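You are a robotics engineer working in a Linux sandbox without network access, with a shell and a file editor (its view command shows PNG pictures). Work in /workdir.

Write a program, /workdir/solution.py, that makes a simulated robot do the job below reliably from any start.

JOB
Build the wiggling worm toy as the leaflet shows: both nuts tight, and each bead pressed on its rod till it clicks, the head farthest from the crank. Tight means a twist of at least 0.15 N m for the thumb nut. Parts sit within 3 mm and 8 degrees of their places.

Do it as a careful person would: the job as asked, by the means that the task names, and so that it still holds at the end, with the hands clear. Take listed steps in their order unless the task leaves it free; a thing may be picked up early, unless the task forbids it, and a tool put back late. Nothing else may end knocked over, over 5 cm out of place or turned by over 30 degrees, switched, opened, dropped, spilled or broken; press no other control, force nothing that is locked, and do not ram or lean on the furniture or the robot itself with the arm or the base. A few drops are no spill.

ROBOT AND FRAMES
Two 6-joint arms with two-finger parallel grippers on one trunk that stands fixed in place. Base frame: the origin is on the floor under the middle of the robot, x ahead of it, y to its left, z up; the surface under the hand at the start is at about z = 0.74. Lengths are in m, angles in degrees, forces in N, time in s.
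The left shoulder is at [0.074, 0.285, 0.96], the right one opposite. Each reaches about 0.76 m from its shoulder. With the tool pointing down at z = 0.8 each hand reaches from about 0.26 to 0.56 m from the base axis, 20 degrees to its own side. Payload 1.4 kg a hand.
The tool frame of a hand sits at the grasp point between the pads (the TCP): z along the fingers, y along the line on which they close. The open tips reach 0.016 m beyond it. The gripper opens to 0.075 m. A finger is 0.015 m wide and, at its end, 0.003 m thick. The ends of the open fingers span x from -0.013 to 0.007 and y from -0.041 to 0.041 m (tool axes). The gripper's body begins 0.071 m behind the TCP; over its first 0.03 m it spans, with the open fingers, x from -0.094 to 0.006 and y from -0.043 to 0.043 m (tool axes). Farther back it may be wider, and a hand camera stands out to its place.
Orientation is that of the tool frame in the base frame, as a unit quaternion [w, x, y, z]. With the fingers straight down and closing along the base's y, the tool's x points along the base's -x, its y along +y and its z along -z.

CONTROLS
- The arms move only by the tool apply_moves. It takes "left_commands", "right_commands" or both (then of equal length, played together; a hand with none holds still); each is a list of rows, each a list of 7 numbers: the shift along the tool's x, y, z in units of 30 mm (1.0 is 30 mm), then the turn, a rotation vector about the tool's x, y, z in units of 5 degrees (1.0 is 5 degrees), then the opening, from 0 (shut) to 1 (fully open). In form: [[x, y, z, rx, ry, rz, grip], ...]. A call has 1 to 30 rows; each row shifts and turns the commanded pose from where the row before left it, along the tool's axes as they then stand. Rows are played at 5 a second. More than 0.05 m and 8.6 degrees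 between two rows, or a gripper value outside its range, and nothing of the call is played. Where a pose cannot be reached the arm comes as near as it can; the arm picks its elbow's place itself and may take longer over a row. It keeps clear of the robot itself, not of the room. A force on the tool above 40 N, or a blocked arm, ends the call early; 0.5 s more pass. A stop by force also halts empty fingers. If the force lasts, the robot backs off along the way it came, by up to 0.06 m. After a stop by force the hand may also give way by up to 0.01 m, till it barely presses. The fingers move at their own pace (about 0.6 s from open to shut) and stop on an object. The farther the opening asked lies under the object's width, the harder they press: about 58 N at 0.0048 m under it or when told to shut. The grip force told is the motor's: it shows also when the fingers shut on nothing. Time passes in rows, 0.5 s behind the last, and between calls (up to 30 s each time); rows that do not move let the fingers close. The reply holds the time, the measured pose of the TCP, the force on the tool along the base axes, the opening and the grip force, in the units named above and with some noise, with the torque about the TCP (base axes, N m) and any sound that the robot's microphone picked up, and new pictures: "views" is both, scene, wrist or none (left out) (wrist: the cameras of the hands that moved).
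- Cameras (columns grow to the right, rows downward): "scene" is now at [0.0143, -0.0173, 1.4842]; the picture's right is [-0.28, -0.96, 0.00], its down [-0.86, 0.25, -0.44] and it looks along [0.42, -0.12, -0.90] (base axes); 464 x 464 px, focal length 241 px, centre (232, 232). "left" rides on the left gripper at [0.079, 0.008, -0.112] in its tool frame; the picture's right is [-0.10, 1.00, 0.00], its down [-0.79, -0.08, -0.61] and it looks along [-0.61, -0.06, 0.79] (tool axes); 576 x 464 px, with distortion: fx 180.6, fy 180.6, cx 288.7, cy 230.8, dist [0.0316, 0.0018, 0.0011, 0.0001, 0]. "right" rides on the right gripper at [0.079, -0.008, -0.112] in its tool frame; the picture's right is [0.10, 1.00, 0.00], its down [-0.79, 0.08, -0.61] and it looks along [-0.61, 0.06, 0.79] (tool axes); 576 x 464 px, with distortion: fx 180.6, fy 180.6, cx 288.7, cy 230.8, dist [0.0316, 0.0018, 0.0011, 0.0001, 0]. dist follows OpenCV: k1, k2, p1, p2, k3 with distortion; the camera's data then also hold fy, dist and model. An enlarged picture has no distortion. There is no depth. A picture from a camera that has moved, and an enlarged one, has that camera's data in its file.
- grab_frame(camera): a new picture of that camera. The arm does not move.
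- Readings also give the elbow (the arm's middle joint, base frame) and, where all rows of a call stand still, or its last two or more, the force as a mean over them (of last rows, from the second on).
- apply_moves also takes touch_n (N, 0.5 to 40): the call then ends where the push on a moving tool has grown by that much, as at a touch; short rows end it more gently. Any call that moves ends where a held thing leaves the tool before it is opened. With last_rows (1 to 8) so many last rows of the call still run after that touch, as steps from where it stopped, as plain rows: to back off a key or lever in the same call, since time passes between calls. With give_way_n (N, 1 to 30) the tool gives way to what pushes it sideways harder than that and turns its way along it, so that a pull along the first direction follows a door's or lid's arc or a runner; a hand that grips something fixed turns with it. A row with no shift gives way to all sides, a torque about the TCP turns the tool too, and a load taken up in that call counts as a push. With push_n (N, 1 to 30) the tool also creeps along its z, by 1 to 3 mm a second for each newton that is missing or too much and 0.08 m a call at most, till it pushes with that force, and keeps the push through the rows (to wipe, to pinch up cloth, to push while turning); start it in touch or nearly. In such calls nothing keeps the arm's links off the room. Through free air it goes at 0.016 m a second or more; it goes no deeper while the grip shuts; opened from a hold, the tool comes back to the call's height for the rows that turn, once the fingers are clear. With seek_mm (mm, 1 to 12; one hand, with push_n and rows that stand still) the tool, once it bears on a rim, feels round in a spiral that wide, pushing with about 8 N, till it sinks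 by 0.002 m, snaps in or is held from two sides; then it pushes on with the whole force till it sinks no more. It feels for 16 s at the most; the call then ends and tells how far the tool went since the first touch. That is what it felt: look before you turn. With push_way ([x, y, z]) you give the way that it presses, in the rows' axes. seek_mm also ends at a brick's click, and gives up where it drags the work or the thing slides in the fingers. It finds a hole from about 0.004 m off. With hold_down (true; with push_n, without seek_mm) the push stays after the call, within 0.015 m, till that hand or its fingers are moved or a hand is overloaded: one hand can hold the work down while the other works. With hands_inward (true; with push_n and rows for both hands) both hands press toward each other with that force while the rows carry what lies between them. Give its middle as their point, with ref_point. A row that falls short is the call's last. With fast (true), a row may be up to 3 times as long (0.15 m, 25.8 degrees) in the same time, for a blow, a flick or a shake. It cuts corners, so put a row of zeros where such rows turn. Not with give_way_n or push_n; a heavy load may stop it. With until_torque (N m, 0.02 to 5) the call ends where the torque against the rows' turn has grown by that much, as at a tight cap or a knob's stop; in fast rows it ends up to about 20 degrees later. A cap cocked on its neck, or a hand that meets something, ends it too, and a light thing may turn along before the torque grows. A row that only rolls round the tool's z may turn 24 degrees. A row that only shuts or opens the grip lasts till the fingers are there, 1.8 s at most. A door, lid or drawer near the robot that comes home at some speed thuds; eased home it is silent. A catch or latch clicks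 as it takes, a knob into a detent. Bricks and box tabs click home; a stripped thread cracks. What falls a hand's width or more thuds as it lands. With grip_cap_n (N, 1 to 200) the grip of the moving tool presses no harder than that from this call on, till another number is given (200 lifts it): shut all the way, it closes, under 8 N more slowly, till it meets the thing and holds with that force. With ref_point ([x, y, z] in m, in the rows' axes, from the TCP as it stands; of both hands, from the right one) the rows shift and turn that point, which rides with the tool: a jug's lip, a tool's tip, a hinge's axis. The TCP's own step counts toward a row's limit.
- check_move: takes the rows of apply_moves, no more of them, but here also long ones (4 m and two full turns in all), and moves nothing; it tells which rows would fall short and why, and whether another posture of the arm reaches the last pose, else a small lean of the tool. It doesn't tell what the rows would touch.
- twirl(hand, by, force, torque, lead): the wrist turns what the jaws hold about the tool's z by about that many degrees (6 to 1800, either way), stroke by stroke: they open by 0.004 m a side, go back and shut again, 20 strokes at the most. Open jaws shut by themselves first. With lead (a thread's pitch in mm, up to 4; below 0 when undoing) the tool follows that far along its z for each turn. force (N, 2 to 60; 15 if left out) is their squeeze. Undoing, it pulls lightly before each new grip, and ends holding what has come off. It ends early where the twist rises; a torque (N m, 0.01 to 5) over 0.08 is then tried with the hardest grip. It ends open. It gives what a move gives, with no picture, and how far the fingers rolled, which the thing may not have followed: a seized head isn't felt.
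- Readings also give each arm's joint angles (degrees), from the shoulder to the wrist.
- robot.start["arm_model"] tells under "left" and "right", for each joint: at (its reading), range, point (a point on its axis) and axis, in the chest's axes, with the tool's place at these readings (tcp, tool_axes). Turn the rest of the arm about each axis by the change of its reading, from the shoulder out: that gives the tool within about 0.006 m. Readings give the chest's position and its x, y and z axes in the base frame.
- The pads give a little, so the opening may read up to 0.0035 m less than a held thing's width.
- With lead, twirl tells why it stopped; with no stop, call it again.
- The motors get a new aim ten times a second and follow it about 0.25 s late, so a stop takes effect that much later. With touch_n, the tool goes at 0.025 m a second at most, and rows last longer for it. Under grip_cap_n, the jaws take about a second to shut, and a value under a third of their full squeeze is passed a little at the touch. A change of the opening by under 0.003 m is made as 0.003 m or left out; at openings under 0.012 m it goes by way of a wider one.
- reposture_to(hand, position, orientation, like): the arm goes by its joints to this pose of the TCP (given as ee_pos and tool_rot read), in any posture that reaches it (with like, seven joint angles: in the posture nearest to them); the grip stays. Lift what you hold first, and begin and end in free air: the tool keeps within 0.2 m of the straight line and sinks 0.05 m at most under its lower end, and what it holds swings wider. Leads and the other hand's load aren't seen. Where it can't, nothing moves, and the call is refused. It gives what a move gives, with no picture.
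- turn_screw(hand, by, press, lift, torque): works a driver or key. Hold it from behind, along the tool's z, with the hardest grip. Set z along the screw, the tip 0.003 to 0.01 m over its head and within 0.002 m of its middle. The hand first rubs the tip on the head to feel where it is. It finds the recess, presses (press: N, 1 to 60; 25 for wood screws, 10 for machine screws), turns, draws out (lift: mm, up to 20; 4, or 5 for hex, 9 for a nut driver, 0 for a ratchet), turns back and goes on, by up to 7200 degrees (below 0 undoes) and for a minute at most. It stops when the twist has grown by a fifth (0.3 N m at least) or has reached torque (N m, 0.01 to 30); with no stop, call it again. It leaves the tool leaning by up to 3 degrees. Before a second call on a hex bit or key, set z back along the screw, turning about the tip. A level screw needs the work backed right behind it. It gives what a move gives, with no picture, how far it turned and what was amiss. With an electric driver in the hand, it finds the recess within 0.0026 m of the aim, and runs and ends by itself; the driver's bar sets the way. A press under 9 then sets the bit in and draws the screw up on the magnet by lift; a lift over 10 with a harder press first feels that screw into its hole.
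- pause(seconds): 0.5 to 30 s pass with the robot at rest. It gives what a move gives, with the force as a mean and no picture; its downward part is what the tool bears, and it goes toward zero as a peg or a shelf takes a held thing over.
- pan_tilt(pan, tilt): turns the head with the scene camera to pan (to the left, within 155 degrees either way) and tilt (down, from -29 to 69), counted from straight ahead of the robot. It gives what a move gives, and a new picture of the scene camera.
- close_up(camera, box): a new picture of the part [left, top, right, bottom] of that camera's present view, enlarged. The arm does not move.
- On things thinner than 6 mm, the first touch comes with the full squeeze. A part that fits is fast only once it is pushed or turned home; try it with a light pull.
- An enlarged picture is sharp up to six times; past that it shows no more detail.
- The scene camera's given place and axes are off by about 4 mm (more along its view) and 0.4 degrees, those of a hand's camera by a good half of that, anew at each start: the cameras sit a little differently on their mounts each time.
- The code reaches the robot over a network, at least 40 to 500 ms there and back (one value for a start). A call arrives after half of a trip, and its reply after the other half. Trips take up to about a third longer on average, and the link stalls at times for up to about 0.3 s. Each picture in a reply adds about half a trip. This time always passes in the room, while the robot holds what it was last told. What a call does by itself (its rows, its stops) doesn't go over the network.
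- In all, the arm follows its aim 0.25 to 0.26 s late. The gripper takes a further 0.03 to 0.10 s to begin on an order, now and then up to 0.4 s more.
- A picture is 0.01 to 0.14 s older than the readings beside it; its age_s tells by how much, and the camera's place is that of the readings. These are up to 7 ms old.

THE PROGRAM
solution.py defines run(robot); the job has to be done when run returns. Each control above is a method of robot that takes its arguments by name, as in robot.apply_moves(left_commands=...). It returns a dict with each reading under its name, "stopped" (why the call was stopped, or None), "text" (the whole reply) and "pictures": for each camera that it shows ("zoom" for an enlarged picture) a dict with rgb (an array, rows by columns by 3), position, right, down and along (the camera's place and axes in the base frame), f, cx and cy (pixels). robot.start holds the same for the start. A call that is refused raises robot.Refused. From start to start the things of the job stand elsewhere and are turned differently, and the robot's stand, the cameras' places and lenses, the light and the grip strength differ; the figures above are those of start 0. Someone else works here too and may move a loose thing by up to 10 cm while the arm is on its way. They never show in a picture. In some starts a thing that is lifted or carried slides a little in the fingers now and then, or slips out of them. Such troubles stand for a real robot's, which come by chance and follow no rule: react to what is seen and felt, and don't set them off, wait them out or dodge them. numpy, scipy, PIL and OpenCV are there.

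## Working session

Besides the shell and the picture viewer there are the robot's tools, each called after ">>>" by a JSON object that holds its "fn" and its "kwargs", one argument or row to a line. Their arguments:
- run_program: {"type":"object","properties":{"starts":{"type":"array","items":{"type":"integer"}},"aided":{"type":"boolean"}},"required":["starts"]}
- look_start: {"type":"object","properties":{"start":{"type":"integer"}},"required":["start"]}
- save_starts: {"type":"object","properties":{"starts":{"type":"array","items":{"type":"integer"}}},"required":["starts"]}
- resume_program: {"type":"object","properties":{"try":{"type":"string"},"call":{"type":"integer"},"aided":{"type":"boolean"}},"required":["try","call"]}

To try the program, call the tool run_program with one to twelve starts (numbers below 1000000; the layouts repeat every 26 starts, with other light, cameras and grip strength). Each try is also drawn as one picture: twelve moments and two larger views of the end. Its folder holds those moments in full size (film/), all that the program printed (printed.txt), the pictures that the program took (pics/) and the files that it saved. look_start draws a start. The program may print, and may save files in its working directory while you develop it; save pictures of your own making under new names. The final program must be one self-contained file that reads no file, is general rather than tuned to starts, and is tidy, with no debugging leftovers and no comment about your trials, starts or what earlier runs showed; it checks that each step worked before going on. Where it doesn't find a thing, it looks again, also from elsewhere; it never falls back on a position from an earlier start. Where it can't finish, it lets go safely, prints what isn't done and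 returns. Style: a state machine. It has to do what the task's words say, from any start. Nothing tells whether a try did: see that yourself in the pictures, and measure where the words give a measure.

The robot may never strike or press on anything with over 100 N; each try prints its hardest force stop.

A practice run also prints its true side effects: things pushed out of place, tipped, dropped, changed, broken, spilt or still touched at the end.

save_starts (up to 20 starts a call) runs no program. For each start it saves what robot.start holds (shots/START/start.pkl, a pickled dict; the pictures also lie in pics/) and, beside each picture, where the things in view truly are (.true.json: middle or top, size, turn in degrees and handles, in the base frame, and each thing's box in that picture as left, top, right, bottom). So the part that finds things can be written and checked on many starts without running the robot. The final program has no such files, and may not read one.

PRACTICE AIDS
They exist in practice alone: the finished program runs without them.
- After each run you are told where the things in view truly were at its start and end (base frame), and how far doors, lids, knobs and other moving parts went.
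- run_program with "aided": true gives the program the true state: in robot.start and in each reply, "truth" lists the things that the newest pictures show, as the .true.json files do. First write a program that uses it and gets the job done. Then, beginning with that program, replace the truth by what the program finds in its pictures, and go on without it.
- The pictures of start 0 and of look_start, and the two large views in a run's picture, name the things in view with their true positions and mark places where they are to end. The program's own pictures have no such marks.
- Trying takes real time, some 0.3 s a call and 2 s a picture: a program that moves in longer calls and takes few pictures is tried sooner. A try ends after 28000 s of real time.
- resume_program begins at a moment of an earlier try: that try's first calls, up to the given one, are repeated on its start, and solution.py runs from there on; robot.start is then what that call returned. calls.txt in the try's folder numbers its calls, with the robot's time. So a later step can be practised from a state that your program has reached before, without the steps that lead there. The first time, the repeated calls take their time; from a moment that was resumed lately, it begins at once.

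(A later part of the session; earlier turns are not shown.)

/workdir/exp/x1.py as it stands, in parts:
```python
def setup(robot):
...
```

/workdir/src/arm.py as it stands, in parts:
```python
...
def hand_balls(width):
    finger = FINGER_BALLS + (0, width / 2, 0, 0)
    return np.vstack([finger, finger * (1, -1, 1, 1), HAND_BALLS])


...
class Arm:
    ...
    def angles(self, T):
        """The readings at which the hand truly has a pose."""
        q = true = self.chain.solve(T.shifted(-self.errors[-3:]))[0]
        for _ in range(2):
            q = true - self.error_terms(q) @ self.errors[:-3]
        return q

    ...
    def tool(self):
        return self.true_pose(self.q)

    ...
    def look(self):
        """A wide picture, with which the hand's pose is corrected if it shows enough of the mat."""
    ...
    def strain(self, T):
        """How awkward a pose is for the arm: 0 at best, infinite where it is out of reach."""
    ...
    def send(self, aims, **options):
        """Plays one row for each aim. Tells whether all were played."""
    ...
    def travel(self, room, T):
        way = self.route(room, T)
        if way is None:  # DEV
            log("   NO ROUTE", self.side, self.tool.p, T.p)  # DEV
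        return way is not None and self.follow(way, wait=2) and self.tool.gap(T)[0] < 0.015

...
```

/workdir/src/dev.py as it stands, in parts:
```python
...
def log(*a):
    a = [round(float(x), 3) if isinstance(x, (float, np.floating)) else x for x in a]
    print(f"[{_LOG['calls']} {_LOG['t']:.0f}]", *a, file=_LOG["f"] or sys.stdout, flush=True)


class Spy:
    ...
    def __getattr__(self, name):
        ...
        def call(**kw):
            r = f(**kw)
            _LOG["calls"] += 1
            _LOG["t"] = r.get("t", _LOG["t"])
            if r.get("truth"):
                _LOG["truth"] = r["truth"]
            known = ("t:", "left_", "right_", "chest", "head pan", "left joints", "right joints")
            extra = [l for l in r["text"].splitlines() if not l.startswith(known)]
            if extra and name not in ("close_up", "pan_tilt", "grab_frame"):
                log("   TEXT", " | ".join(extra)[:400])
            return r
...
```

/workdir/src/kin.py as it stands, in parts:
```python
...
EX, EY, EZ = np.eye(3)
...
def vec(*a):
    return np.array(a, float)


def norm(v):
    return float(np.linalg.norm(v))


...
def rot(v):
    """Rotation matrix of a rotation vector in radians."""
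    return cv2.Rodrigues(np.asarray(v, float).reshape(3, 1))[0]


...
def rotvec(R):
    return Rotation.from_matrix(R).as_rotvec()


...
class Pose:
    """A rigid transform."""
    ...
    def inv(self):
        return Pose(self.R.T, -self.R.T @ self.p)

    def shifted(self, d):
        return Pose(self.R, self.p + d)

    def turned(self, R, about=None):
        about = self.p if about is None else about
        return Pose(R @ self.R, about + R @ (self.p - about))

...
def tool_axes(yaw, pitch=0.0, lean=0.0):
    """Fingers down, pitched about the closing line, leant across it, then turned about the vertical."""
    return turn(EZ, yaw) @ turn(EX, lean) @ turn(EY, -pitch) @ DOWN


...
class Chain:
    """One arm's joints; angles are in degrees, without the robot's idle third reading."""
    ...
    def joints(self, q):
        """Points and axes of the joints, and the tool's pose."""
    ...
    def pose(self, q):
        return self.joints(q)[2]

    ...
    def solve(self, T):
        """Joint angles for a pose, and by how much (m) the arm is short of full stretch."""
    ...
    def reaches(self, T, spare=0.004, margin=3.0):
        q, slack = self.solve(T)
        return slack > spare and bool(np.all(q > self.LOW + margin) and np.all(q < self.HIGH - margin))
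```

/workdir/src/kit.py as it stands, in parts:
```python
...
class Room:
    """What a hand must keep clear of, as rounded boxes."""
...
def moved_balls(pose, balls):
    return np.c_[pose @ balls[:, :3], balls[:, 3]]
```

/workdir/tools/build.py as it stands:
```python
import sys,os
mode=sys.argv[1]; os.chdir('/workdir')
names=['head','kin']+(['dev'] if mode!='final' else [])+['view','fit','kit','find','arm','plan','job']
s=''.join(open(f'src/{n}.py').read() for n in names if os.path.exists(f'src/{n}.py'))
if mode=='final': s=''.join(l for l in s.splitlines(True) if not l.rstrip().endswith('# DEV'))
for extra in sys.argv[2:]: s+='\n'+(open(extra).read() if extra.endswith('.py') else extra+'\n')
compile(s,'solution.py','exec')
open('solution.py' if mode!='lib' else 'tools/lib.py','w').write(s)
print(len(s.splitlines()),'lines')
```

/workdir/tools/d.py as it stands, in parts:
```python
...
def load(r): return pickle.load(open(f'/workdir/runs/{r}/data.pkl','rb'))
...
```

>>> {"fn": "run_program", "kwargs": {
  "starts": [14],
  "aided": true
}}

```text
start 14: the program ran to its end; ended at 296 s after 232 calls; force stops 1, the hardest at 42 N; side effects: none; picture: runs/010_start14/film.png
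truly, at the start (base frame, m): guide bar middle [0.26, -0.009, 0.758], turned 88.0 degrees; grass card middle [0.51, -0.113, 0.773], turned -90.0 degrees; push rod middle [0.32, 0.154, 0.791], turned -90.0 degrees; push rod middle [0.37, 0.154, 0.791], turned -90.0 degrees; push rod middle [0.42, 0.154, 0.791], turned -90.0 degrees; push rod middle [0.47, 0.154, 0.791], turned -90.0 degrees; push rod middle [0.32, 0.106, 0.791], turned -90.0 degrees; push rod middle [0.37, 0.106, 0.791], turned -90.0 degrees; push rod middle [0.42, 0.106, 0.791], turned -90.0 degrees; push rod middle [0.47, 0.106, 0.791], turned -90.0 degrees; thumb nut middle [0.207, -0.235, 0.752], turned 137.0 degrees; thumb nut middle [0.321, -0.297, 0.755], turned -166.0 degrees; head bead middle [0.379, -0.412, 0.762], turned -150.0 degrees; body bead middle [0.389, -0.32, 0.762], turned 60.0 degrees; body bead middle [0.48, -0.413, 0.762], turned -90.0 degrees; body bead middle [0.321, -0.079, 0.762], turned -108.0 degrees
truly, at the end (base frame, m): guide bar middle [0.26, -0.009, 0.758], turned 88.0 degrees; grass card middle [0.51, -0.113, 0.773], turned -90.0 degrees; push rod middle [0.32, 0.154, 0.791], turned -90.0 degrees; push rod middle [0.37, 0.154, 0.791], turned -90.0 degrees; push rod middle [0.42, 0.154, 0.791], turned -90.0 degrees; push rod middle [0.47, 0.154, 0.791], turned -90.0 degrees; push rod middle [0.32, 0.106, 0.791], turned -90.0 degrees; push rod middle [0.37, 0.106, 0.791], turned -90.0 degrees; push rod middle [0.42, 0.106, 0.791], turned -90.0 degrees; push rod middle [0.47, 0.106, 0.791], turned -90.0 degrees; thumb nut middle [0.207, -0.235, 0.752], turned 137.0 degrees; thumb nut middle [0.321, -0.297, 0.755], turned -166.0 degrees; head bead middle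 [0.379, -0.412, 0.762], turned -150.0 degrees; body bead middle [0.389, -0.32, 0.762], turned 59.0 degrees; body bead middle [0.48, -0.413, 0.762], turned -90.0 degrees; body bead middle [0.321, -0.079, 0.762], turned -108.0 degrees
```

```bash
cd /workdir && cut -c1-190 runs/010_start14/log.txt | sed 's/  */ /g'; cd tools; python3 -c "
from d import *
D=load('010_start14')
for j in range(6):
    S=[d for d in D if d['tag']==('stair',j)]; Q=np.array([d['qr']-S[0]['qr'] for d in S])
    print('joint',j+1,'lag0',S[0]['qc']-S[0]['q'])
    for k in range(6):
        if np.ptp(Q[:,k])>.15: print('  ',k+1,' '.join(f'{int(round(x*10)):2d}' for x in Q[:,k]))
"
```

```text
[4 8] rough [ 0.41 -0.11 0.75]
[10 8] toy [ 414.54 -110.77 749. ] [-14.71 12.54 -0. ]
[14 13] fingers left [ 0.05 -0.33 -1.08] 0.578
[18 16] fingers right [-1.91 2.39 -2.86] 0.725
[20 19] look right [2.54 1.36 0.82] [-0.18 1.35 -1.72] [2303. 1. 0.07 917. 1386. ]
[22 22] look right [-0.24 -1.12 -0.7 ] [-0.36 0.05 -0.08] [990. 1. 0.09 704. 286. ]
[24 26] look right [ 2.34 -4.22 -1.75] [-0.85 -0.04 0.03] [819. 1. 0.11 303. 516. ]
[26 28] look right [-0.97 1.86 0.74] [-0.05 -0.1 0.31] [566. 1. 0.06 421. 145. ]
[167 199] look right [ 2.32 -2.16 0.11] [-0.18 -0.27 0.05] [616. 1. 0.2 351. 265. ]
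[169 202] 4 dp [-1.73 -1.83 -3.35] dr [-0.45 0.34 -0.01] dq [-0.04 1.11 0.66 0.84 -0.32 -0.07] moved [ 0.04 -0.04 0.03 0.6 0.04 0.04] F [-0.66 -1.41 4.41]
[170 204] 8 dp [-2.04 -2.23 -3.84] dr [-0.45 0.34 -0.01] dq [-0.04 2.17 1.18 2.43 -0.6 -0.09] moved [ 0.04 -0.04 0.19 0.44 0.04 0.04] F [0.69 0.93 7.79]
[171 205] TEXT right hand out of reach, approached as far as the arm can: row 2 (row 2: the arm would meet the robot's body; short by 0.005 m and 1.0 degrees)
[171 205] 12 dp [-2.45 -2.32 -3.94] dr [-0.36 0.47 0.01] dq [ 0. 3.27 1.78 3.9 -0.7 -0.12] moved [-0. -0.08 0.27 0.4 -0.13 0.04] F [-0.1 0.3 9.3]
[172 206] TEXT right hand out of reach, approached as far as the arm can: row 1 (row 1: the arm would meet the robot's body; short by 0.006 m and 1.0 degrees)
[172 206] 16 dp [-2.45 -2.32 -3.94] dr [-0.36 0.47 0.01] dq [ 0. 4.34 2.47 5.33 -0.98 -0.15] moved [-0. -0.08 0.27 0.4 -0.13 0.04] F [0.5 0. 9.1]
[173 206] TEXT right hand out of reach, approached as far as the arm can: row 1 (row 1: the arm would meet the robot's body; short by 0.006 m and 1.0 degrees)
[173 206] 20 dp [-2.45 -2.32 -3.94] dr [-0.36 0.47 0.01] dq [ 0. 5.4 3.15 6.77 -1.26 -0.18] moved [-0. -0.08 0.27 0.4 -0.13 0.04] F [1.1 0.1 8.9]
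[174 207] TEXT right hand out of reach, approached as far as the arm can: row 1 (row 1: the arm would meet the robot's body; short by 0.007 m and 1.0 degrees)
[174 207] 25 dp [-2.45 -2.32 -3.94] dr [-0.36 0.47 0.01] dq [ 0. 6.73 4. 8.56 -1.6 -0.21] moved [-0. -0.08 0.27 0.4 -0.13 0.04] F [0.5 1.6 8.1]
[175 208] TEXT right hand out of reach, approached as far as the arm can: row 1 (row 1: the arm would meet the robot's body; short by 0.007 m and 1.0 degrees)
[175 208] 30 dp [-2.45 -2.32 -3.94] dr [-0.36 0.47 0.01] dq [ 0. 8.06 4.86 10.35 -1.95 -0.25] moved [-0. -0.08 0.27 0.4 -0.13 0.04] F [ 0.5 -0.2 8.7]
[176 210] 20 dp [-1.36 0.09 -2.22] dr [ 0.22 -0.28 0.12] dq [-0.2 5.74 2.81 7.69 -1.49 -0.19] moved [ 0.2 -0.41 0.6 -0.52 0.1 0.05] F [ 0.25 0.1 -0.51]
[177 212] 10 dp [19.75 23.12 26.03] dr [ 5.87 -5.72 -0.12] dq [-0.25 6.08 1.78 8.24 -1.44 -0.12] moved [ 0.25 -3.41 -0.07 -4.66 0.74 0.05] F [ 0.56 0.5 -1.15]
[178 214] 0 dp [38.97 43.29 59.55] dr [ 11.5 -11.2 -0.51] dq [-0.27 6.64 0.66 8.65 -1.49 -0.05] moved [ 0.27 -6.64 -0.66 -8.65 1.49 0.05] F [ 0.66 0.07 -1.27]
[181 220] look right [0.45 0.56 1.46] [-0.06 -0.37 0.19] [497. 1. 0.17 245. 252. ]
[188 229] 4 dp [4.65 6.61 6.69] dr [ 0.93 -1.84 0.4 ] dq [-0.46 2.35 0.99 -0.66 -0.62 -0.07] moved [ 0.46 -1.29 -0.48 -0.15 0.74 0.05] F [-11.26 -2.91 32.33]
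[189 231] 8 dp [5.67 5.96 5.71] dr [ 0.46 -2.54 0.52] dq [-0.64 3.37 1.36 -1.15 -1.33 -0.13] moved [ 0.64 -1.24 -0.33 -0.46 1.56 0.09] F [-11.99 -3.13 35.36]
[190 232] TEXT stops so far: 1, the hardest at 42 N | stopped in row 3 (right hand): the force on the tool passed its limit at 42 N (the readings are from after the stop); the commanded p
[190 232] STOPPED stopped in row 3 (right hand): the force on the tool passed its limit at 42 N (the readings are from after the stop); the commanded pose is now the measured one
[190 232] 12 dp [12.13 8.08 14.95] dr [ 0.45 -4.68 0.22] dq [-0.78 5.55 2.37 -2.16 -2.81 -0.53] moved [ 0.78 -2.36 -0.82 -0.26 3.16 0.46] F [0.3 0.3 4.8]
[191 234] TEXT stops so far: 1, the hardest at 42 N
[191 234] 16 dp [11.49 8.54 11. ] dr [ 0.81 -4.65 0.21] dq [-0.78 6.42 2.25 -1.9 -2.44 -0.56] moved [ 0.78 -2.17 -0.19 -1.33 2.9 0.47] F [-7.92 -4.58 25.26]
[192 236] TEXT stops so far: 1, the hardest at 42 N
[192 236] 20 dp [10.56 7.67 6.32] dr [ 0.23 -4.76 0.18] dq [-0.98 6.89 2.61 -2.31 -2.8 -0.81] moved [ 0.98 -1.57 -0.03 -1.73 3.38 0.7 ] F [-9.43 -6.34 27.17]
[193 238] TEXT stops so far: 1, the hardest at 42 N
[193 238] 25 dp [10.96 7.73 5.01] dr [ 0.25 -5.13 0.22] dq [-1.05 8.23 2.91 -2.72 -2.92 -0.84] moved [ 1.05 -1.58 0.32 -2.32 3.64 0.71] F [-11.38 -7.3 31.14]
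[194 240] TEXT stops so far: 1, the hardest at 42 N
[194 240] 30 dp [27.53 19.26 -5.04] dr [ 2.66 -9.58 -0.53] dq [-1.04 8.65 2.95 2.56 -4.53 -1.34] moved [ 1.04 -0.68 0.93 -8.61 5.4 1.18] F [-8.82 -5.51 30.15]
[195 242] TEXT stops so far: 1, the hardest at 42 N
[195 242] 20 dp [29.61 21.77 2.72] dr [ 3.01 -9.19 -0.54] dq [-0.85 6.29 3.18 2.76 -4.28 -1.15] moved [ 0.85 -0.98 -0.6 -6.8 4.85 1.04] F [-6.05 -2.88 23.24]
[196 244] TEXT stops so far: 1, the hardest at 42 N
[196 244] 10 dp [28.19 21.65 5.23] dr [ 3.46 -8.12 -0.45] dq [-0.57 3.83 2.2 3.91 -3.44 -0.81] moved [ 0.57 -1.17 -0.91 -5.93 3.72 0.76] F [-3.14 -2.16 15.35]
[197 246] TEXT stops so far: 1, the hardest at 42 N
[197 246] 0 dp [25.44 22.79 8.7 ] dr [ 4.7 -6.23 -0.13] dq [-0.09 1.48 1.27 4.93 -1.42 -0.13] moved [ 0.09 -1.48 -1.27 -4.93 1.42 0.13] F [0.14 0.12 7.17]
[198 248] TEXT stops so far: 1, the hardest at 42 N
[199 251] TEXT stops so far: 1, the hardest at 42 N
[200 251] look right no grid None
[201 252] TEXT stops so far: 1, the hardest at 42 N
[202 253] TEXT stops so far: 1, the hardest at 42 N
[203 255] TEXT stops so far: 1, the hardest at 42 N
[203 255] 4 dp [-1.99 -1.97 -4.12] dr [-0.26 0.37 0.04] dq [ 0.03 1.2 0.46 2.96 0.06 -0.02] moved [-0.03 -0.12 0.29 0.27 -0.12 0.02] F [-0.45 -0.29 4.94]
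[204 257] TEXT stops so far: 1, the hardest at 42 N
[204 257] 8 dp [-3.68 -1.78 -4.79] dr [-0.38 0.55 0.17] dq [-0.18 2.25 1.15 6.06 -0.02 -0.11] moved [ 0.18 -0.09 0.35 0.4 -0.12 0.11] F [ 0.28 -0.21 7.81]
[205 259] TEXT stops so far: 1, the hardest at 42 N
[205 259] 12 dp [-5.42 -2.8 -6.23] dr [-0.7 0.92 0.25] dq [-0.24 3.26 1.87 8.92 -0.02 -0.15] moved [ 0.24 -0.02 0.39 0.78 -0.19 0.14] F [-0.89 -0.93 12.68]
[206 260] TEXT right hand out of reach, approached as far as the arm can: row 3 (row 3: the arm would meet the robot's body; short by 0.007 m and 1.0 degrees) | stops so far: 1, the harde
[206 260] 16 dp [-5.56 -3.7 -6.9 ] dr [-0.79 1.16 0.24] dq [-0.09 4.29 2.63 11.96 0.09 -0.12] moved [ 0.09 0.03 0.37 0.97 -0.36 0.12] F [-0.7 0.9 14.5]
[207 261] TEXT right hand out of reach, approached as far as the arm can: row 1 (row 1: the arm would meet the robot's body; short by 0.008 m and 2.0 degrees) | stops so far: 1, the harde
[207 261] 20 dp [-5.56 -3.71 -7. ] dr [-0.8 1.17 0.24] dq [-0.09 5.35 3.38 15.22 0.03 -0.12] moved [ 0.09 0.05 0.37 0.95 -0.36 0.12] F [-0.4 -0.3 13.9]
[208 262] TEXT right hand out of reach, approached as far as the arm can: row 1 (row 1: the arm would meet the robot's body; short by 0.01 m and 2.0 degrees) | stops so far: 1, the hardes
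[208 262] 25 dp [-5.56 -3.71 -7. ] dr [-0.8 1.17 0.24] dq [-0.09 6.7 4.32 19.26 -0.06 -0.13] moved [ 0.09 0.05 0.37 0.95 -0.36 0.12] F [-1.2 0.5 14.5]
[209 263] TEXT right hand out of reach, approached as far as the arm can: row 1 (row 1: the arm would meet the robot's body; short by 0.011 m and 2.0 degrees) | stops so far: 1, the harde
[209 263] 30 dp [-5.56 -3.71 -7. ] dr [-0.8 1.17 0.24] dq [-0.09 8.05 5.26 23.31 -0.14 -0.13] moved [ 0.09 0.05 0.37 0.95 -0.36 0.12] F [-0.5 0. 14.7]
[210 265] TEXT stops so far: 1, the hardest at 42 N
[210 265] 20 dp [-3.31 -3.45 -4.19] dr [ 0.36 -0.19 0.08] dq [ 0.03 5.67 2.19 17.87 -0.19 0.01] moved [-0.03 -0.27 1.57 -1.7 -0.15 -0.02] F [1.78 2.28 1.52]
[211 267] TEXT stops so far: 1, the hardest at 42 N
[211 267] 10 dp [ 9.74 10.19 18.07] dr [ 4.51 -4.17 -0.05] dq [ 0.02 5.11 0.13 13.55 -0.29 0.09] moved [-0.02 -2.41 1.75 -5.46 0.12 -0.09] F [-0.09 0.04 -1.58]
[212 269] TEXT stops so far: 1, the hardest at 42 N
[212 269] 0 dp [37.59 39.33 69.64] dr [ 13.45 -12.27 -0.26] dq [ 0.18 5.68 -0.53 13. -0.27 0.2 ] moved [ -0.18 -5.68 0.53 -13. 0.27 -0.2 ] F [-0.62 -0.11 -1.56]
[213 271] TEXT stops so far: 1, the hardest at 42 N
[214 275] TEXT stops so far: 1, the hardest at 42 N
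[215 275] look right [ 0.05 -1.11 -0.88] [ 0.03 -0.06 0.24] [754. 1. 0.26 394. 360. ]
[216 277] TEXT stops so far: 1, the hardest at 42 N
[217 277] TEXT right hand out of reach, approached as far as the arm can: row 1 (row 1: the arm would meet the robot's body; short by 0.007 m and 1.0 degrees) | stops so far: 1, the harde
[218 278] TEXT right hand out of reach, approached as far as the arm can: row 1 (row 1: the arm would meet the robot's body; short by 0.006 m and 1.0 degrees) | stops so far: 1, the harde
[219 279] TEXT right hand out of reach, approached as far as the arm can: row 1 (row 1: the arm would meet the robot's body; short by 0.006 m and 1.0 degrees) | stops so far: 1, the harde
[220 280] TEXT right hand out of reach, approached as far as the arm can: row 1 (row 1: the arm would meet the robot's body; short by 0.006 m and 1.0 degrees) | stops so far: 1, the harde
[221 281] TEXT right hand out of reach, approached as far as the arm can: row 1 (row 1: the arm would meet the robot's body; short by 0.006 m and 1.0 degrees) | stops so far: 1, the harde
[222 282] TEXT right hand out of reach, approached as far as the arm can: row 1 (row 1: the arm would meet the robot's body; short by 0.007 m and 1.0 degrees) | stops so far: 1, the harde
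[222 282] 4 dp [4.49 5.2 5.27] dr [ 1.11 -1.07 -0.17] dq [ 0. 2. 1.16 1.2 -1.52 -0.13] moved [-0. -0.94 -0.5 -0. 0.32 0.11] F [ 0.3 -0.6 1.3]
[223 282] TEXT right hand out of reach, approached as far as the arm can: row 1 (row 1: the arm would meet the robot's body; short by 0.006 m and 1.0 degrees) | stops so far: 1, the harde
[223 282] 8 dp [4.49 5.2 5.27] dr [ 1.11 -1.07 -0.17] dq [ 0. 3.05 1.81 2.4 -2.72 -0.16] moved [-0. -0.94 -0.5 -0. 0.32 0.11] F [ 0.4 -0.7 1.3]
[224 283] TEXT right hand out of reach, approached as far as the arm can: row 1 (row 1: the arm would meet the robot's body; short by 0.006 m and 1.0 degrees) | stops so far: 1, the harde
[224 283] 12 dp [4.49 5.2 5.27] dr [ 1.11 -1.07 -0.17] dq [ 0. 4.11 2.47 3.6 -3.93 -0.19] moved [-0. -0.94 -0.5 -0. 0.32 0.11] F [-0.3 0.5 1.1]
[225 284] TEXT right hand out of reach, approached as far as the arm can: row 1 (row 1: the arm would meet the robot's body; short by 0.005 m and 1.0 degrees) | stops so far: 1, the harde
[225 284] 16 dp [4.49 5.2 5.27] dr [ 1.11 -1.07 -0.17] dq [ 0. 5.17 3.13 4.8 -5.13 -0.22] moved [-0. -0.94 -0.5 -0. 0.32 0.11] F [0.3 0.1 0.3]
[226 285] TEXT right hand out of reach, approached as far as the arm can: row 1 (row 1: the arm would meet the robot's body; short by 0.006 m and 1.0 degrees) | stops so far: 1, the harde
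[226 285] 20 dp [4.39 5.2 5.28] dr [ 1.11 -1.07 -0.17] dq [-0.01 6.24 3.77 6. -6.34 -0.26] moved [ 0.01 -0.95 -0.49 -0. 0.32 0.12] F [ 0.2 -0.5 0.2]
[227 286] TEXT right hand out of reach, approached as far as the arm can: row 1 (row 1: the arm would meet the robot's body; short by 0.007 m and 1.0 degrees) | stops so far: 1, the harde
[227 286] 25 dp [4.39 5.2 5.28] dr [ 1.11 -1.07 -0.17] dq [-0.01 7.56 4.59 7.5 -7.84 -0.3 ] moved [ 0.01 -0.95 -0.49 -0. 0.32 0.12] F [-0.4 -1.4 0.3]
[228 286] TEXT right hand out of reach, approached as far as the arm can: row 1 (row 1: the arm would meet the robot's body; short by 0.007 m and 1.0 degrees) | stops so far: 1, the harde
[228 286] 30 dp [4.39 5.2 5.28] dr [ 1.11 -1.07 -0.17] dq [-0.01 8.88 5.41 9. -9.34 -0.34] moved [ 0.01 -0.95 -0.49 -0. 0.32 0.12] F [-0.2 0.7 1.3]
[229 288] TEXT stops so far: 1, the hardest at 42 N
[229 288] 20 dp [19.81 22. 28.13] dr [ 4.46 -6.35 -0.34] dq [-0.57 8.4 4.41 8.97 -9. -0.06] moved [ 0.57 -3.11 -1.13 -2.97 2.99 -0.09] F [-0.13 -1. -0.77]
[230 290] TEXT stops so far: 1, the hardest at 42 N
[230 290] 10 dp [39.98 41. 63.4 ] dr [ 9.35 -13.39 -0.41] dq [-0.88 9.08 2.9 11.23 -9.09 1.44] moved [ 0.88 -6.43 -1.26 -8.23 6.08 -1.52] F [ 1.23 0.94 -1.65]
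[231 292] TEXT stops so far: 1, the hardest at 42 N
[231 292] 0 dp [ 55.91 56.43 100.44] dr [ 14.02 -20.07 -1.1 ] dq [-1.34 9.46 1.44 13.23 -9.25 2.62] moved [ 1.34 -9.46 -1.44 -13.23 9.25 -2.62] F [ 0.72 0.4 -0.56]
[232 295] TEXT stops so far: 1, the hardest at 42 N
joint 1 lag0 [ 0.32 -0.21 -0.18  0.14  0.25 -0.14]
   1  0  0  2  2  4  5  6  6  8  9 11 11  9  9  9  8  8  7  5  4  4  3  1
   2  0  0  0 -2 -2 -2 -2 -2 -2 -2 -3 -3 -3 -3 -3 -3 -3 -3 -3 -3 -3 -3 -3
   4  0  0  0 -4 -4 -4 -4 -3 -2 -2 -2 -2 -2 -2 -2 -2 -2 -2 -2 -2 -2 -2 -2
   5  0  0  1 -2 -1 -1 -1 -2 -2 -1 -2 -1 -2 -2 -2 -2 -1 -1 -1 -1 -1 -1 -1
   6  0  0  0  0  0  0  1 -1 -1 -1  0  0 -1 -1 -1 -2  0  0  0 -1 -1  0  0
joint 2 lag0 [-0.02  0.63 -0.44  0.33  0.17 -0.17]
   2  0  0  0  1  2  2  5  5  5  7  9  9  9  9  9  9  9  9  9  7  7  7  7
   3  0  0  0  1  1  1  1  1  2  2  2  2  2  2  0  0  0  0 -1 -1 -1 -1 -2
   4  0  0  0  0  0  0  0 -1 -1 -2 -1  0  0  0  2  2  2  2  3  2  2  2  3
   5  0  0  0  0 -1 -1  1  1 -1 -1  1  0  1  1  1  1  1  1  1 -1  0  0  0
joint 3 lag0 [ 0.06  0.27 -0.33  0.38  0.38 -0.03]
   1  0  0 -1  0 -1 -1 -1 -1  0 -1 -1 -1  0  0 -1 -1 -1  1  0  0  0  0  0
   3  0  2  2  4  4  5  7  7 10 10 10 10 10  9  7  4  3  0  0  0  0 -1 -1
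   4  0  0  0  0  0  0  0  0  0 -1 -1 -1 -1  1  2  4  5  3  3  4  4  4  2
joint 4 lag0 [ 0.04  0.33 -0.58  0.93  0.35 -0.07]
   1  0  0 -1 -1 -1 -1 -1 -1 -1 -1 -2 -2 -1 -1 -1 -1 -1 -1  0  0  0 -1 -1
   3  0  2  2  2  0  0  0  0  2  2 -1 -1 -1 -1 -1 -1 -1 -1 -1 -1 -1 -1 -1
   4  0  0  4  6  9  9  9  9  9  9 15 15 12 12 12 12 12 12 11 11 11 10 10
   5  0  1 -1 -1 -1 -1 -1 -1 -1 -1 -2 -2 -1 -1 -1 -1 -1 -1 -1 -1 -1 -1 -1
joint 5 lag0 [ 0.2   0.21 -0.31 -0.04  0.79  0.05]
   1  0  2  1  1  1  1  1  1  1  1  1  1  1  2  2  2  3  1  1  1  1  1  1
   5  0  6  6  6  6  6  9  9  9  9  9  9  9 10 10 10 10  6  6  6  6  6  6
   6  0  3  3  2  2  2  1  1  1  1  1  1  1  1  1  1  1  1  1  1  1  1  1
joint 6 lag0 [ 0.16  0.22 -0.38  0.25  0.2   0.36]
   1  0  1  2  2  1  1  1  1  2  2  2  2  2  2  2  2  2  2  1  1  1  1  1
   3  0  0  0  0  0  2  2  2  1  1  1  1  1  1  1  1  1  1  1  1  1  1  1
   4  0  0  1  1  0 -1 -1 -1  0  0  0  0  0  0  0  0  0  0  1  1  2  2  0
   5  0  1  2  2  0  0  0  0  1  1  1  1  1  1  1  1  1  1  0  0  0  0  1
   6  0  1  4  4  6  6  6  7  9  9  9 11 11 11 11 11 11 11  7  7  6  6  3
```

```bash
cd /workdir
sed -i 's/known = ("t:", /known = ("t:", "stops so far", /' src/dev.py
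cat > exp/x3.py <<'EOF'
import re
def run(robot):
    robot=Spy(robot)
    arms,toy,V=setup(robot); a=arms['right']
    room=Room(toy,[]); data=[]; rng=np.random.default_rng(0)
    for x,y,z,yaw,pitch in ((-.05,-.2,.2,0,10),(-.02,-.15,.15,50,25),(-.07,.0,.14,20,20),(0,-.05,.15,30,25)):
        a.travel(room,toy@Pose(tool_axes(yaw,pitch),(x,y,z))); a.look()
    for mode in (0,1,2):
      for k in range(7):
        while True:
            T=toy@Pose(tool_axes(rng.uniform(-10,80),rng.uniform(15,45)),(rng.uniform(-.06,0),rng.uniform(-.25,-.1),.14))
            if a.strain(T.shifted(.02*EZ))<2: break
        a.travel(room,T.shifted(.008*EZ)); a.look()
        q=a.angles(T); up=a.angles(T.shifted(.008*EZ))-q
        d=np.sign(up)*np.maximum(np.abs(up),[0,vec(.45,.9,.6,1.3,1.3,1.3),vec(.45,.9,.6,0,0,0)][mode])
        aim=a.chain.pose(q-np.clip(d,-a.LAG,a.LAG)); out=[]; rr=[]
        for i in range(3):
            qa=a.chain.solve(aim)[0]
            a.send([a.chain.pose(qa+s*d) for s in (1,1,.5,0,0)])
            e=T.p-a.tool.p; r=rotvec(T.R@a.tool.R.T); out.append(e*1e3); rr.append(np.degrees(norm(r)))
            if i<2: aim=aim.shifted(.8*e).turned(rot(.6*r))
        a.look(); out.append((T.p-a.tool.p)*1e3)
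        a.send([aim.shifted(-s*EZ) for s in (.003,.006,.006)]); out.append((T.p-.006*EZ-a.tool.p)*1e3)
        with np.printoptions(precision=1): log('BOB',mode,*out,np.array(rr))
    a.travel(room,Pose(tool_axes(20,20),(.4,-.2,1.0)))
    for k in range(220):
        T=Pose(tool_axes(rng.uniform(-60,150),rng.uniform(-25,60)),(.42,rng.uniform(-.4,.1),rng.uniform(.69,.9)))
        while not a.chain.reaches(T) and T.p[0]>.25: T=T.shifted(-.01*EX)
        if not a.chain.reaches(T): continue
        P=[a.aim,T]+[T.shifted(-.01*i*EX) for i in range(1,29)]
        rows=[[*map(float,(p.inv()@n).p/.03),*map(float,np.degrees(rotvec((p.inv()@n).R))/5),.8] for p,n in zip(P,P[1:])]
        r=robot._r.check_move(right_commands=rows); data.append((T.R,T.p,r['text']))
    log({k:v for k,v in r.items()})
    pickle.dump(data,open('data.pkl','wb'))
EOF
python3 tools/build.py dev exp/x1.py exp/x3.py
```

```text
1173 lines
```

>>> {"fn": "run_program", "kwargs": {
  "starts": [12],
  "aided": true
}}

```text
start 12: the program ran to its end; ended at 381 s after 371 calls; force stops 0; side effects: none; picture: runs/011_start12/film.png
truly, at the start (base frame, m): guide bar middle [0.365, -0.063, 0.758], turned -90.0 degrees; grass card middle [0.61, -0.063, 0.773], turned -90.0 degrees; push rod middle [0.42, 0.204, 0.791], turned -90.0 degrees; push rod middle [0.47, 0.204, 0.791], turned -90.0 degrees; push rod middle [0.52, 0.204, 0.791], turned -90.0 degrees; push rod middle [0.57, 0.204, 0.791], turned -90.0 degrees; push rod middle [0.42, 0.156, 0.791], turned -90.0 degrees; push rod middle [0.47, 0.156, 0.791], turned -90.0 degrees; push rod middle [0.52, 0.156, 0.791], turned -90.0 degrees; push rod middle [0.57, 0.156, 0.791], turned -90.0 degrees; thumb nut middle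 [0.432, -0.183, 0.755], turned 19.0 degrees; thumb nut middle [0.421, 0.033, 0.755], turned -139.0 degrees; body bead middle [0.472, -0.353, 0.762], turned -37.0 degrees; body bead middle [0.679, -0.364, 0.762], turned 81.0 degrees; body bead middle [0.331, -0.303, 0.762], turned -13.0 degrees; body bead middle [0.321, -0.392, 0.762], turned -66.0 degrees
truly, at the end (base frame, m): guide bar middle [0.365, -0.063, 0.758], turned -90.0 degrees; grass card middle [0.61, -0.063, 0.773], turned -90.0 degrees; push rod middle [0.42, 0.204, 0.791], turned -90.0 degrees; push rod middle [0.47, 0.204, 0.791], turned -90.0 degrees; push rod middle [0.52, 0.204, 0.791], turned -90.0 degrees; push rod middle [0.57, 0.204, 0.791], turned -90.0 degrees; push rod middle [0.42, 0.156, 0.791], turned -90.0 degrees; push rod middle [0.47, 0.156, 0.791], turned -90.0 degrees; push rod middle [0.52, 0.156, 0.791], turned -90.0 degrees; push rod middle [0.57, 0.156, 0.791], turned -90.0 degrees; thumb nut middle [0.432, -0.183, 0.755], turned 19.0 degrees; thumb nut middle [0.421, 0.033, 0.755], turned -139.0 degrees; head bead middle [0.569, -0.389, 0.762], turned 145.0 degrees; body bead middle [0.472, -0.353, 0.762], turned -37.0 degrees; body bead middle [0.679, -0.364, 0.762], turned 81.0 degrees; body bead middle [0.331, -0.303, 0.762], turned -13.0 degrees
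```

```bash
cd /workdir && grep -v look runs/011_start12/log.txt | cut -c1-900| sed 's/  */ /g'; cd tools; python3 -c "
from d import *
D=load('011_start12')
print(len(D))
for d in D[:5]: print(d[1],d[2][:300])
"
```

```text
[4 7] rough [ 0.51 -0.06 0.75]
[10 7] toy [512.01 -55.21 749. ] [-14.82 12.54 -0. ]
[14 17] fingers left [ 1.04 0.78 -0.56] 0.485
[18 22] fingers right [-2.16 2.38 -1.04] 0.681
[33 50] BOB 0 [ 0.3 -0.2 -1. ] [-0.5 0. -0.7] [-0.2 -0.2 -0. ] [ 0. 0.4 -0.2] [-0.1 0.9 0.3] [0.2 0.2 0.2]
[40 62] BOB 0 [-1.7 1.9 -0.8] [ 0.2 -0.4 1.4] [-0.5 -0.9 -0.8] [-0.4 -1.3 -1.1] [ 0. -1.3 -2.4] [0.3 0.2 0.2]
[47 73] BOB 0 [-1.1 -1.1 -2.4] [-0. 0.9 1.9] [-0.3 0.3 -0.6] [-0.8 0.9 -0.8] [ 0.5 1.1 -1.3] [0.5 0.3 0.2]
[54 85] BOB 0 [-0.6 0.5 -1.3] [-0.6 0.5 0.7] [-0.4 0.2 0.7] [-0.4 0. 0.7] [-0.2 0. -0.4] [0.5 0.2 0.3]
[61 96] BOB 0 [ 0.3 -0.5 0.9] [-0.9 0.7 -1.5] [ 0.2 0.3 -0.2] [-0.1 0.4 -0.2] [ 0.7 0.7 -1. ] [0.1 0.2 0.2]
[68 110] BOB 0 [ 0.2 0.5 -1.3] [-0.1 0.2 0.8] [-0.3 1. 0.7] [-0.6 1. 0.8] [-0.1 0.7 -1.2] [0.4 0.2 0.1]
[75 122] BOB 0 [-0.4 1.2 -1.3] [-0.8 0.1 -0.5] [ 0.2 -0.2 1.8] [ 0.2 -1.2 1.9] [ 0.8 -1. -0.1] [0.2 0.2 0.3]
[82 134] BOB 1 [ 0.6 -0. -1.3] [ 0.4 -0.5 -1.1] [-0.4 -0.2 0.4] [-0.4 -0.1 -0.2] [ 0.2 -0.2 -0.7] [0.1 0.1 0.2]
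[89 146] BOB 1 [-0.9 -0.2 -0.9] [-0.5 0.1 -1.4] [1. 0.5 0.7] [ 0.9 -1.1 1.3] [ 1.4 -0.4 0. ] [0.2 0.4 0.2]
[96 158] BOB 1 [-0. -0.4 -0.9] [ 1. -0.5 -0.9] [-0.5 0.2 1.1] [-0.9 1.2 1.2] [0.1 1. 1. ] [0.3 0.2 0.2]
[103 169] BOB 1 [-0.9 0.4 -2.4] [ 0.3 -0.2 0.1] [ 0.1 -0.6 0.2] [-0.2 -2.1 0.1] [ 0.2 -1.7 0.2] [0.2 0.5 0.2]
[110 181] BOB 1 [-0.4 0.3 -1.3] [-0.3 -0.8 0.1] [-0.7 0.5 -1.1] [-1. 0.1 -1.2] [-0.7 0.5 -0. ] [0.4 0.3 0.3]
[117 193] BOB 1 [ 0.1 -0.6 -1.1] [ 0.1 -0.5 -0.2] [-1.4 0.3 -0.1] [-1.5 1.3 -0. ] [-0.2 1.6 0.1] [0.4 0.1 0.2]
[124 206] BOB 1 [ 0.7 -0.8 -1.3] [-1. 0.1 -1. ] [ 0.2 -0. 0.9] [0. 0.7 0.9] [0.8 1.1 0.1] [0.2 0.2 0.1]
[131 218] BOB 2 [-1.1 -0.6 -1.2] [-0.8 0. -0.5] [ 1.1 0. -0.2] [ 0.7 -0.1 -0.5] [ 0.8 0. -0.5] [0.2 0.2 0.1]
[138 229] BOB 2 [-0.6 0.5 -0.1] [0.1 0. 0.5] [ 0. 0.2 -1.5] [-0.2 -0.3 -1.4] [-0.2 -0.4 0.4] [0.1 0.2 0.2]
[145 241] BOB 2 [ 0.4 0.1 -1.2] [0.3 0.4 1.7] [-0.5 0.7 -1. ] [-0.6 -0.2 -1.4] [-0.7 0. -1.1] [0.3 0.4 0.2]
[152 252] BOB 2 [ 1.3 -0.6 0.8] [-0. -0.2 -0.4] [ 0.2 -0. 1.2] [ 0. -0.3 1.2] [-0.4 -0.3 -1.1] [0.2 0.2 0.2]
[159 264] BOB 2 [ 0.4 -0.1 -1. ] [-1.2 -0.1 -0.8] [-0.1 0.2 0.9] [-0.6 1.8 0.6] [0.7 1.7 1.1] [0.4 0.2 0.2]
[166 275] BOB 2 [ 0.6 -1.1 -0.2] [-0.6 -0.2 -0.5] [ 0. -0.1 -0.3] [-0.1 -0.3 -0.4] [ 1.1 -0. -0.1] [0.1 0.3 0.2]
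[173 286] BOB 2 [ 0.1 0.8 -0. ] [-0.3 -0.1 -1.2] [-0.5 -0.7 0.7] [-0.4 -1.3 0.6] [ 0.4 -1.2 0.6] [0.4 0.1 0.4]
[174 289] {'stopped': None, 'text': "right hand would fall short: row 22, 23, 24, 25, 26, 27, 28, 29 (row 22: the arm would meet the robot's body; short by 0.007 m and 0.0 degrees; no clear posture reaches the last pose from here)", 'right hand would fall short': "row 22, 23, 24, 25, 26, 27, 28, 29 (row 22: the arm would meet the robot's body; short by 0.007 m and 0.0 degrees; no clear posture reaches the last pose from here)", 'truth': [{'name': 'guide bar', 'centre': [0.365, -0.063, 0.758], 'size': [0.32, 0.032, 0.018], 'yaw': -90.0, 'tilt': 0, 'foot_top_z': [0.749, 0.767]}, {'name': 'grass card', 'centre': [0.61, -0.063, 0.773], 'size': [0.252, 0.003, 0.043], 'yaw': -90.0, 'tilt': 0, 'foot_top_z': [0.752, 0.795]}, {'name': 'push rod', 'centre': [0.42, 0.204, 0.791], 'size': [0.008, 0.008, 0.085], 'yaw': -90.0, 'tilt': 0, 'foot_top_z': [0.749, 0.834]}, {'name': 'push rod', 'centre': [0
197
[ 0.42 -0.04  0.89] every row is in reach
[0.41 0.06 0.89] right hand would fall short: row 23, 24, 25, 26, 27, 28, 29 (row 23: joint 6 at its end (1 is at the shoulder); short by 0.012 m and 1.0 degrees; no clear posture reaches the last pose from here; it does with the tool turned by [18.0, 24.0, 0.0] degrees about the base axes)
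[0.42 0.04 0.86] right hand would fall short: row 12, 13, 14, 15, 16, 17, 18, 19, 20, 21, 22, 23, 24, 25, 26, 27, 28, 29 (row 12: the arm would meet the robot's body; short by 0.004 m and 0.0 degrees; no clear posture reaches the last pose from here)
[0.36 0.   0.88] every row is in reach
[ 0.42 -0.18  0.89] every row is in reach
```

```bash
cd /workdir
python3 tools/build.py lib; cd tools; cat > t13.py <<'EOF'
from d import *
from lib import *
import re
from scipy.optimize import least_squares
D=load('011_start12'); ch=Chain('right'); S=[]
for R,p,t in D:
    m=re.search(r"\(row (\d+): the arm would meet the robot's body; short by ([\d.]+) m and ([\d.]+)",t)
    if m and int(m[1])>1: S.append(Pose(R,p-(.01*(int(m[1])-1)-float(m[2]))*EX))
print(len(S))
def balls(T):
    P=ch.joints(ch.solve(T)[0])[0]
    return np.vstack([moved_balls(T,hand_balls(.06)),np.c_[[P[3],(2*P[3]+P[2])/3],[.045,.04]]])
def dist(B,x,z0,z1):
    d=np.c_[B[:,0]-x,np.maximum(z0-B[:,2],B[:,2]-z1)]
    return np.linalg.norm(np.maximum(d,0),axis=1)+np.minimum(d.max(1),0)-B[:,3]
rows=[]
for T in S:
    B=balls(T); d=dist(B,.158,.84,.895); i=d.argmin(); rows.append((i,*(B[i,:3]*1e3),d[i]*1e3))
rows=np.array(rows)
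for i in np.unique(rows[:,0]):
    r=rows[rows[:,0]==i]; r=r[np.argsort(r[:,3])]
    print(int(i),np.vstack([hand_balls(.06),np.zeros((2,4))])[int(i)]*1e3,' '.join(f'({a:.0f},{c:.0f}:{d:.0f})' for _,a,b,c,d in r))
EOF
python3 t13.py
```

```text
1099 lines
175
0 [ 4.7 31.3 14.2  1.9] (168,847:8) (167,858:7) (158,864:-2) (138,884:-13)
8 [  2.   33.5 -12.    5. ] (181,829:20) (150,887:-13)
10 [-26.   33.5 -13.    5. ] (160,888:-3)
11 [  0.  36. -25.   8.] (163,887:-3) (164,887:-2) (167,892:1) (170,894:4)
12 [-18.  36. -25.   8.] (163,896:-3)
13 [-38.  35. -24.   8.] (156,884:-10) (162,890:-4) (156,896:-7)
14 [ -3.  39. -43.  12.] (181,850:11) (181,851:11) (175,868:5) (173,872:3) (171,873:1) (171,874:1) (172,875:2) (174,879:4) (165,890:-5) (162,891:-8) (164,891:-6) (173,894:3) (163,895:-7) (161,896:-9) (164,899:-5)
16 [-52.  36. -37.  12.] (150,886:-20) (160,893:-10) (169,902:1)
17 [-76.  34. -45.  13.] (187,831:18) (187,843:16) (186,847:15) (184,852:13) (180,854:9) (137,876:-32) (154,876:-17)
18 [ -8.  36. -63.  15.] (186,850:13) (187,860:14) (168,889:-5) (177,891:4)
19 [-42.  36. -63.  15.] (185,839:12) (185,853:12) (171,896:-2)
20 [-76.  34. -63.  15.] (191,814:27) (192,816:26) (193,819:26) (188,824:19) (191,833:19) (187,839:14) (188,857:15) (191,866:18) (189,866:16) (188,870:15) (180,872:7) (171,880:-2) (159,888:-14) (178,894:5) (174,894:1)
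21 [  4.7 -31.3  14.2   1.9] (169,841:9) (166,854:7) (165,859:5)
26 [  3.  -32.7  -2.    3.5] (157,895:-3)
32 [  0. -36. -25.   8.] (171,891:5)
35 [ -3. -39. -43.  12.] (174,881:4) (174,886:4) (161,892:-9) (163,894:-7)
39 [ -8. -36. -63.  15.] (162,901:-8)
43 [-16.  21. -90.  27.] (200,836:15)
47 [-72.  21. -90.  27.] (204,818:24) (203,820:22) (201,821:20) (201,827:18) (204,830:20) (200,837:15) (201,839:16) (197,840:12) (200,844:15) (206,848:21) (195,852:10) (198,882:13)
49 [ -44.    0. -166.   42.] (197,846:-3) (194,853:-6) (193,858:-7) (199,874:-1) (203,874:3) (194,892:-6) (192,895:-8) (224,905:24) (166,914:-21) (213,919:18)
51 [  55.    0. -125.   16.] (137,876:-35)
52 [  86.   -8. -121.   24.] (180,795:26) (180,810:14) (183,819:9) (183,828:4) (183,839:1) (143,844:-28) (184,852:2) (180,855:-2) (181,857:-1) (173,862:-9) (180,864:-2) (172,865:-10) (175,867:-7) (53,869:-50) (168,871:-14) (164,874:-18) (97,874:-45) (160,875:-22) (85,880:-39) (52,883:-36) (132,885:-34) (105,885:-34) (135,886:-33) (128,887:-32) (77,889:-30) (118,890:-29) (134,893:-26) (155,894:-25) (106,898:-21) (87,899:-20) (168,903:-11) (134,906:-13) (99,908:-11) (89,909:-10) (129,911:-8) (131,915:-4) (102,917:-2) (166,920:2) (138,921:2) (125,928:9)
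53 [  86.    8. -121.   24.] (166,793:24) (166,793:24) (176,793:26) (173,796:22) (166,800:17) (164,807:9) (167,811:7) (170,813:5) (177,817:6) (179,826:1) (183,827:4) (169,830:-9) (168,839:-14) (179,840:-3) (165,846:-17) (175,847:-7) (178,848:-4) (163,849:-19) (176,852:-6) (169,855:-13) (166,856:-16) (170,858:-12) (166,860:-16) (186,863:4) (165,864:-17) (173,864:-9) (175,865:-7) (164,867:-18) (170,869:-12) (193,871:11) (154,876:-28)
54 [0. 0. 0. 0.] (198,890:-5) (162,908:-32) (182,913:-15) (174,925:-11) (199,931:10) (205,937:18) (163,939:-0) (211,954:34)
```

```bash
cd /workdir/tools; cat >> t13.py <<'EOF'
print('---')
Bs=[balls(T) for T in S]
f=least_squares(lambda x:[dist(B,*x).min()*1e3 for B in Bs],[.165,.80,.86],loss='soft_l1',f_scale=3); print(f.x*1e3,np.percentile(f.fun,[0,5,25,50,75,95,100]))
I=np.array([dist(B,*f.x).argmin() for B in Bs])
for i in np.unique(I): print(i,(I==i).sum(),np.percentile(f.fun[I==i],[0,50,100]).round(),end='; ')
for B,r,i,T in zip(Bs,f.fun,I,S):
    if r>8: print('\n',i,B[i]*1e3,round(r),ch.solve(T)[0].round(),end='')
EOF
python3 t13.py | sed -n '/---/,$p'
```

```text
---
[169.22 816.81 848.25] [-28.64 -17.96  -4.93   0.26   4.08   9.32  36.11]
0 9 [-3.  3. 34.]; 1 6 [-3.  5. 11.]; 2 4 [-1.  1.  3.]; 3 1 [-2. -2. -2.]; 4 1 [-3. -3. -3.]; 5 2 [-1. -0. -0.]; 6 1 [-1. -1. -1.]; 7 3 [-1.  3.  6.]; 8 2 [-1.  2.  5.]; 10 1 [1. 1. 1.]; 11 5 [-4.  1.  2.]; 12 1 [-1. -1. -1.]; 13 3 [-0.  1.  2.]; 14 12 [-5.  1.  4.]; 15 1 [1. 1. 1.]; 17 13 [-1.  5.  8.]; 18 2 [-5. -1.  3.]; 19 2 [1. 1. 2.]; 20 7 [4. 6. 9.]; 21 4 [-2.  3. 29.]; 22 1 [6. 6. 6.]; 23 1 [0. 0. 0.]; 26 2 [-1. -0.  1.]; 29 3 [-2.  1.  5.]; 32 1 [5. 5. 5.]; 35 8 [-2.  1.  3.]; 43 1 [-3. -3. -3.]; 45 1 [3. 3. 3.]; 47 10 [-11.   4.   8.]; 49 7 [-17. -12.  -0.]; 50 5 [-28.  -2.  10.]; 51 1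 [10. 10. 10.]; 52 23 [-29.  -5.  36.]; 53 30 [-26. -14.   1.]; 54 1 [5. 5. 5.]; 
 0 [ 138.37 -245.82  883.98    1.9 ] 34 [ 30. -32. 145.  69.  72. -95.]
 52 [179.12  47.58 785.21  24.  ] 9 [ 66.  39. 108.  29. 147.  86.]
 52 [ 177.8  -108.52  780.62   24.  ] 13 [ 44.  21. 147.  12. 136.  90.]
 1 [ 163.34 -298.9   861.08    1.9 ] 11 [ 17.   1. 137.  62. 102. -29.]
 20 [ 191.76 -248.01  855.37   15.  ] 9 [  27.   -5.  156.   25.  110. -102.]
 21 [ 159.3  -324.98  879.1     1.9 ] 29 [ -3. -37. 148.  59. 103.  54.]
 47 [ 204.23 -262.87  818.04   27.  ] 8 [   8.   18.  159.    2.   93. -107.]
 20 [193.15   9.19 819.4   15.  ] 9 [ 53.  36. 122.  14.  65. -69.]
 52 [  99.11 -365.36  908.36   24.  ] 36 [-29. -50. 163.  26.  69. -23.]
 51 [ 188.11 -134.24  799.     16.  ] 10 [ 45.  27. 150. -31. 108.  25.]
 50 [189.11  71.85 864.66  16.  ] 10 [62. 62. 75. 59. 72. 45.]
 52 [ 117.72 -250.92  890.23   24.  ] 18 [ 38. -45. 167.  10.  99.   8.]
 0 [ 154.63 -126.36  861.73    1.9 ] 12 [ 52. -20. 145.  37.  87.  -9.]
```

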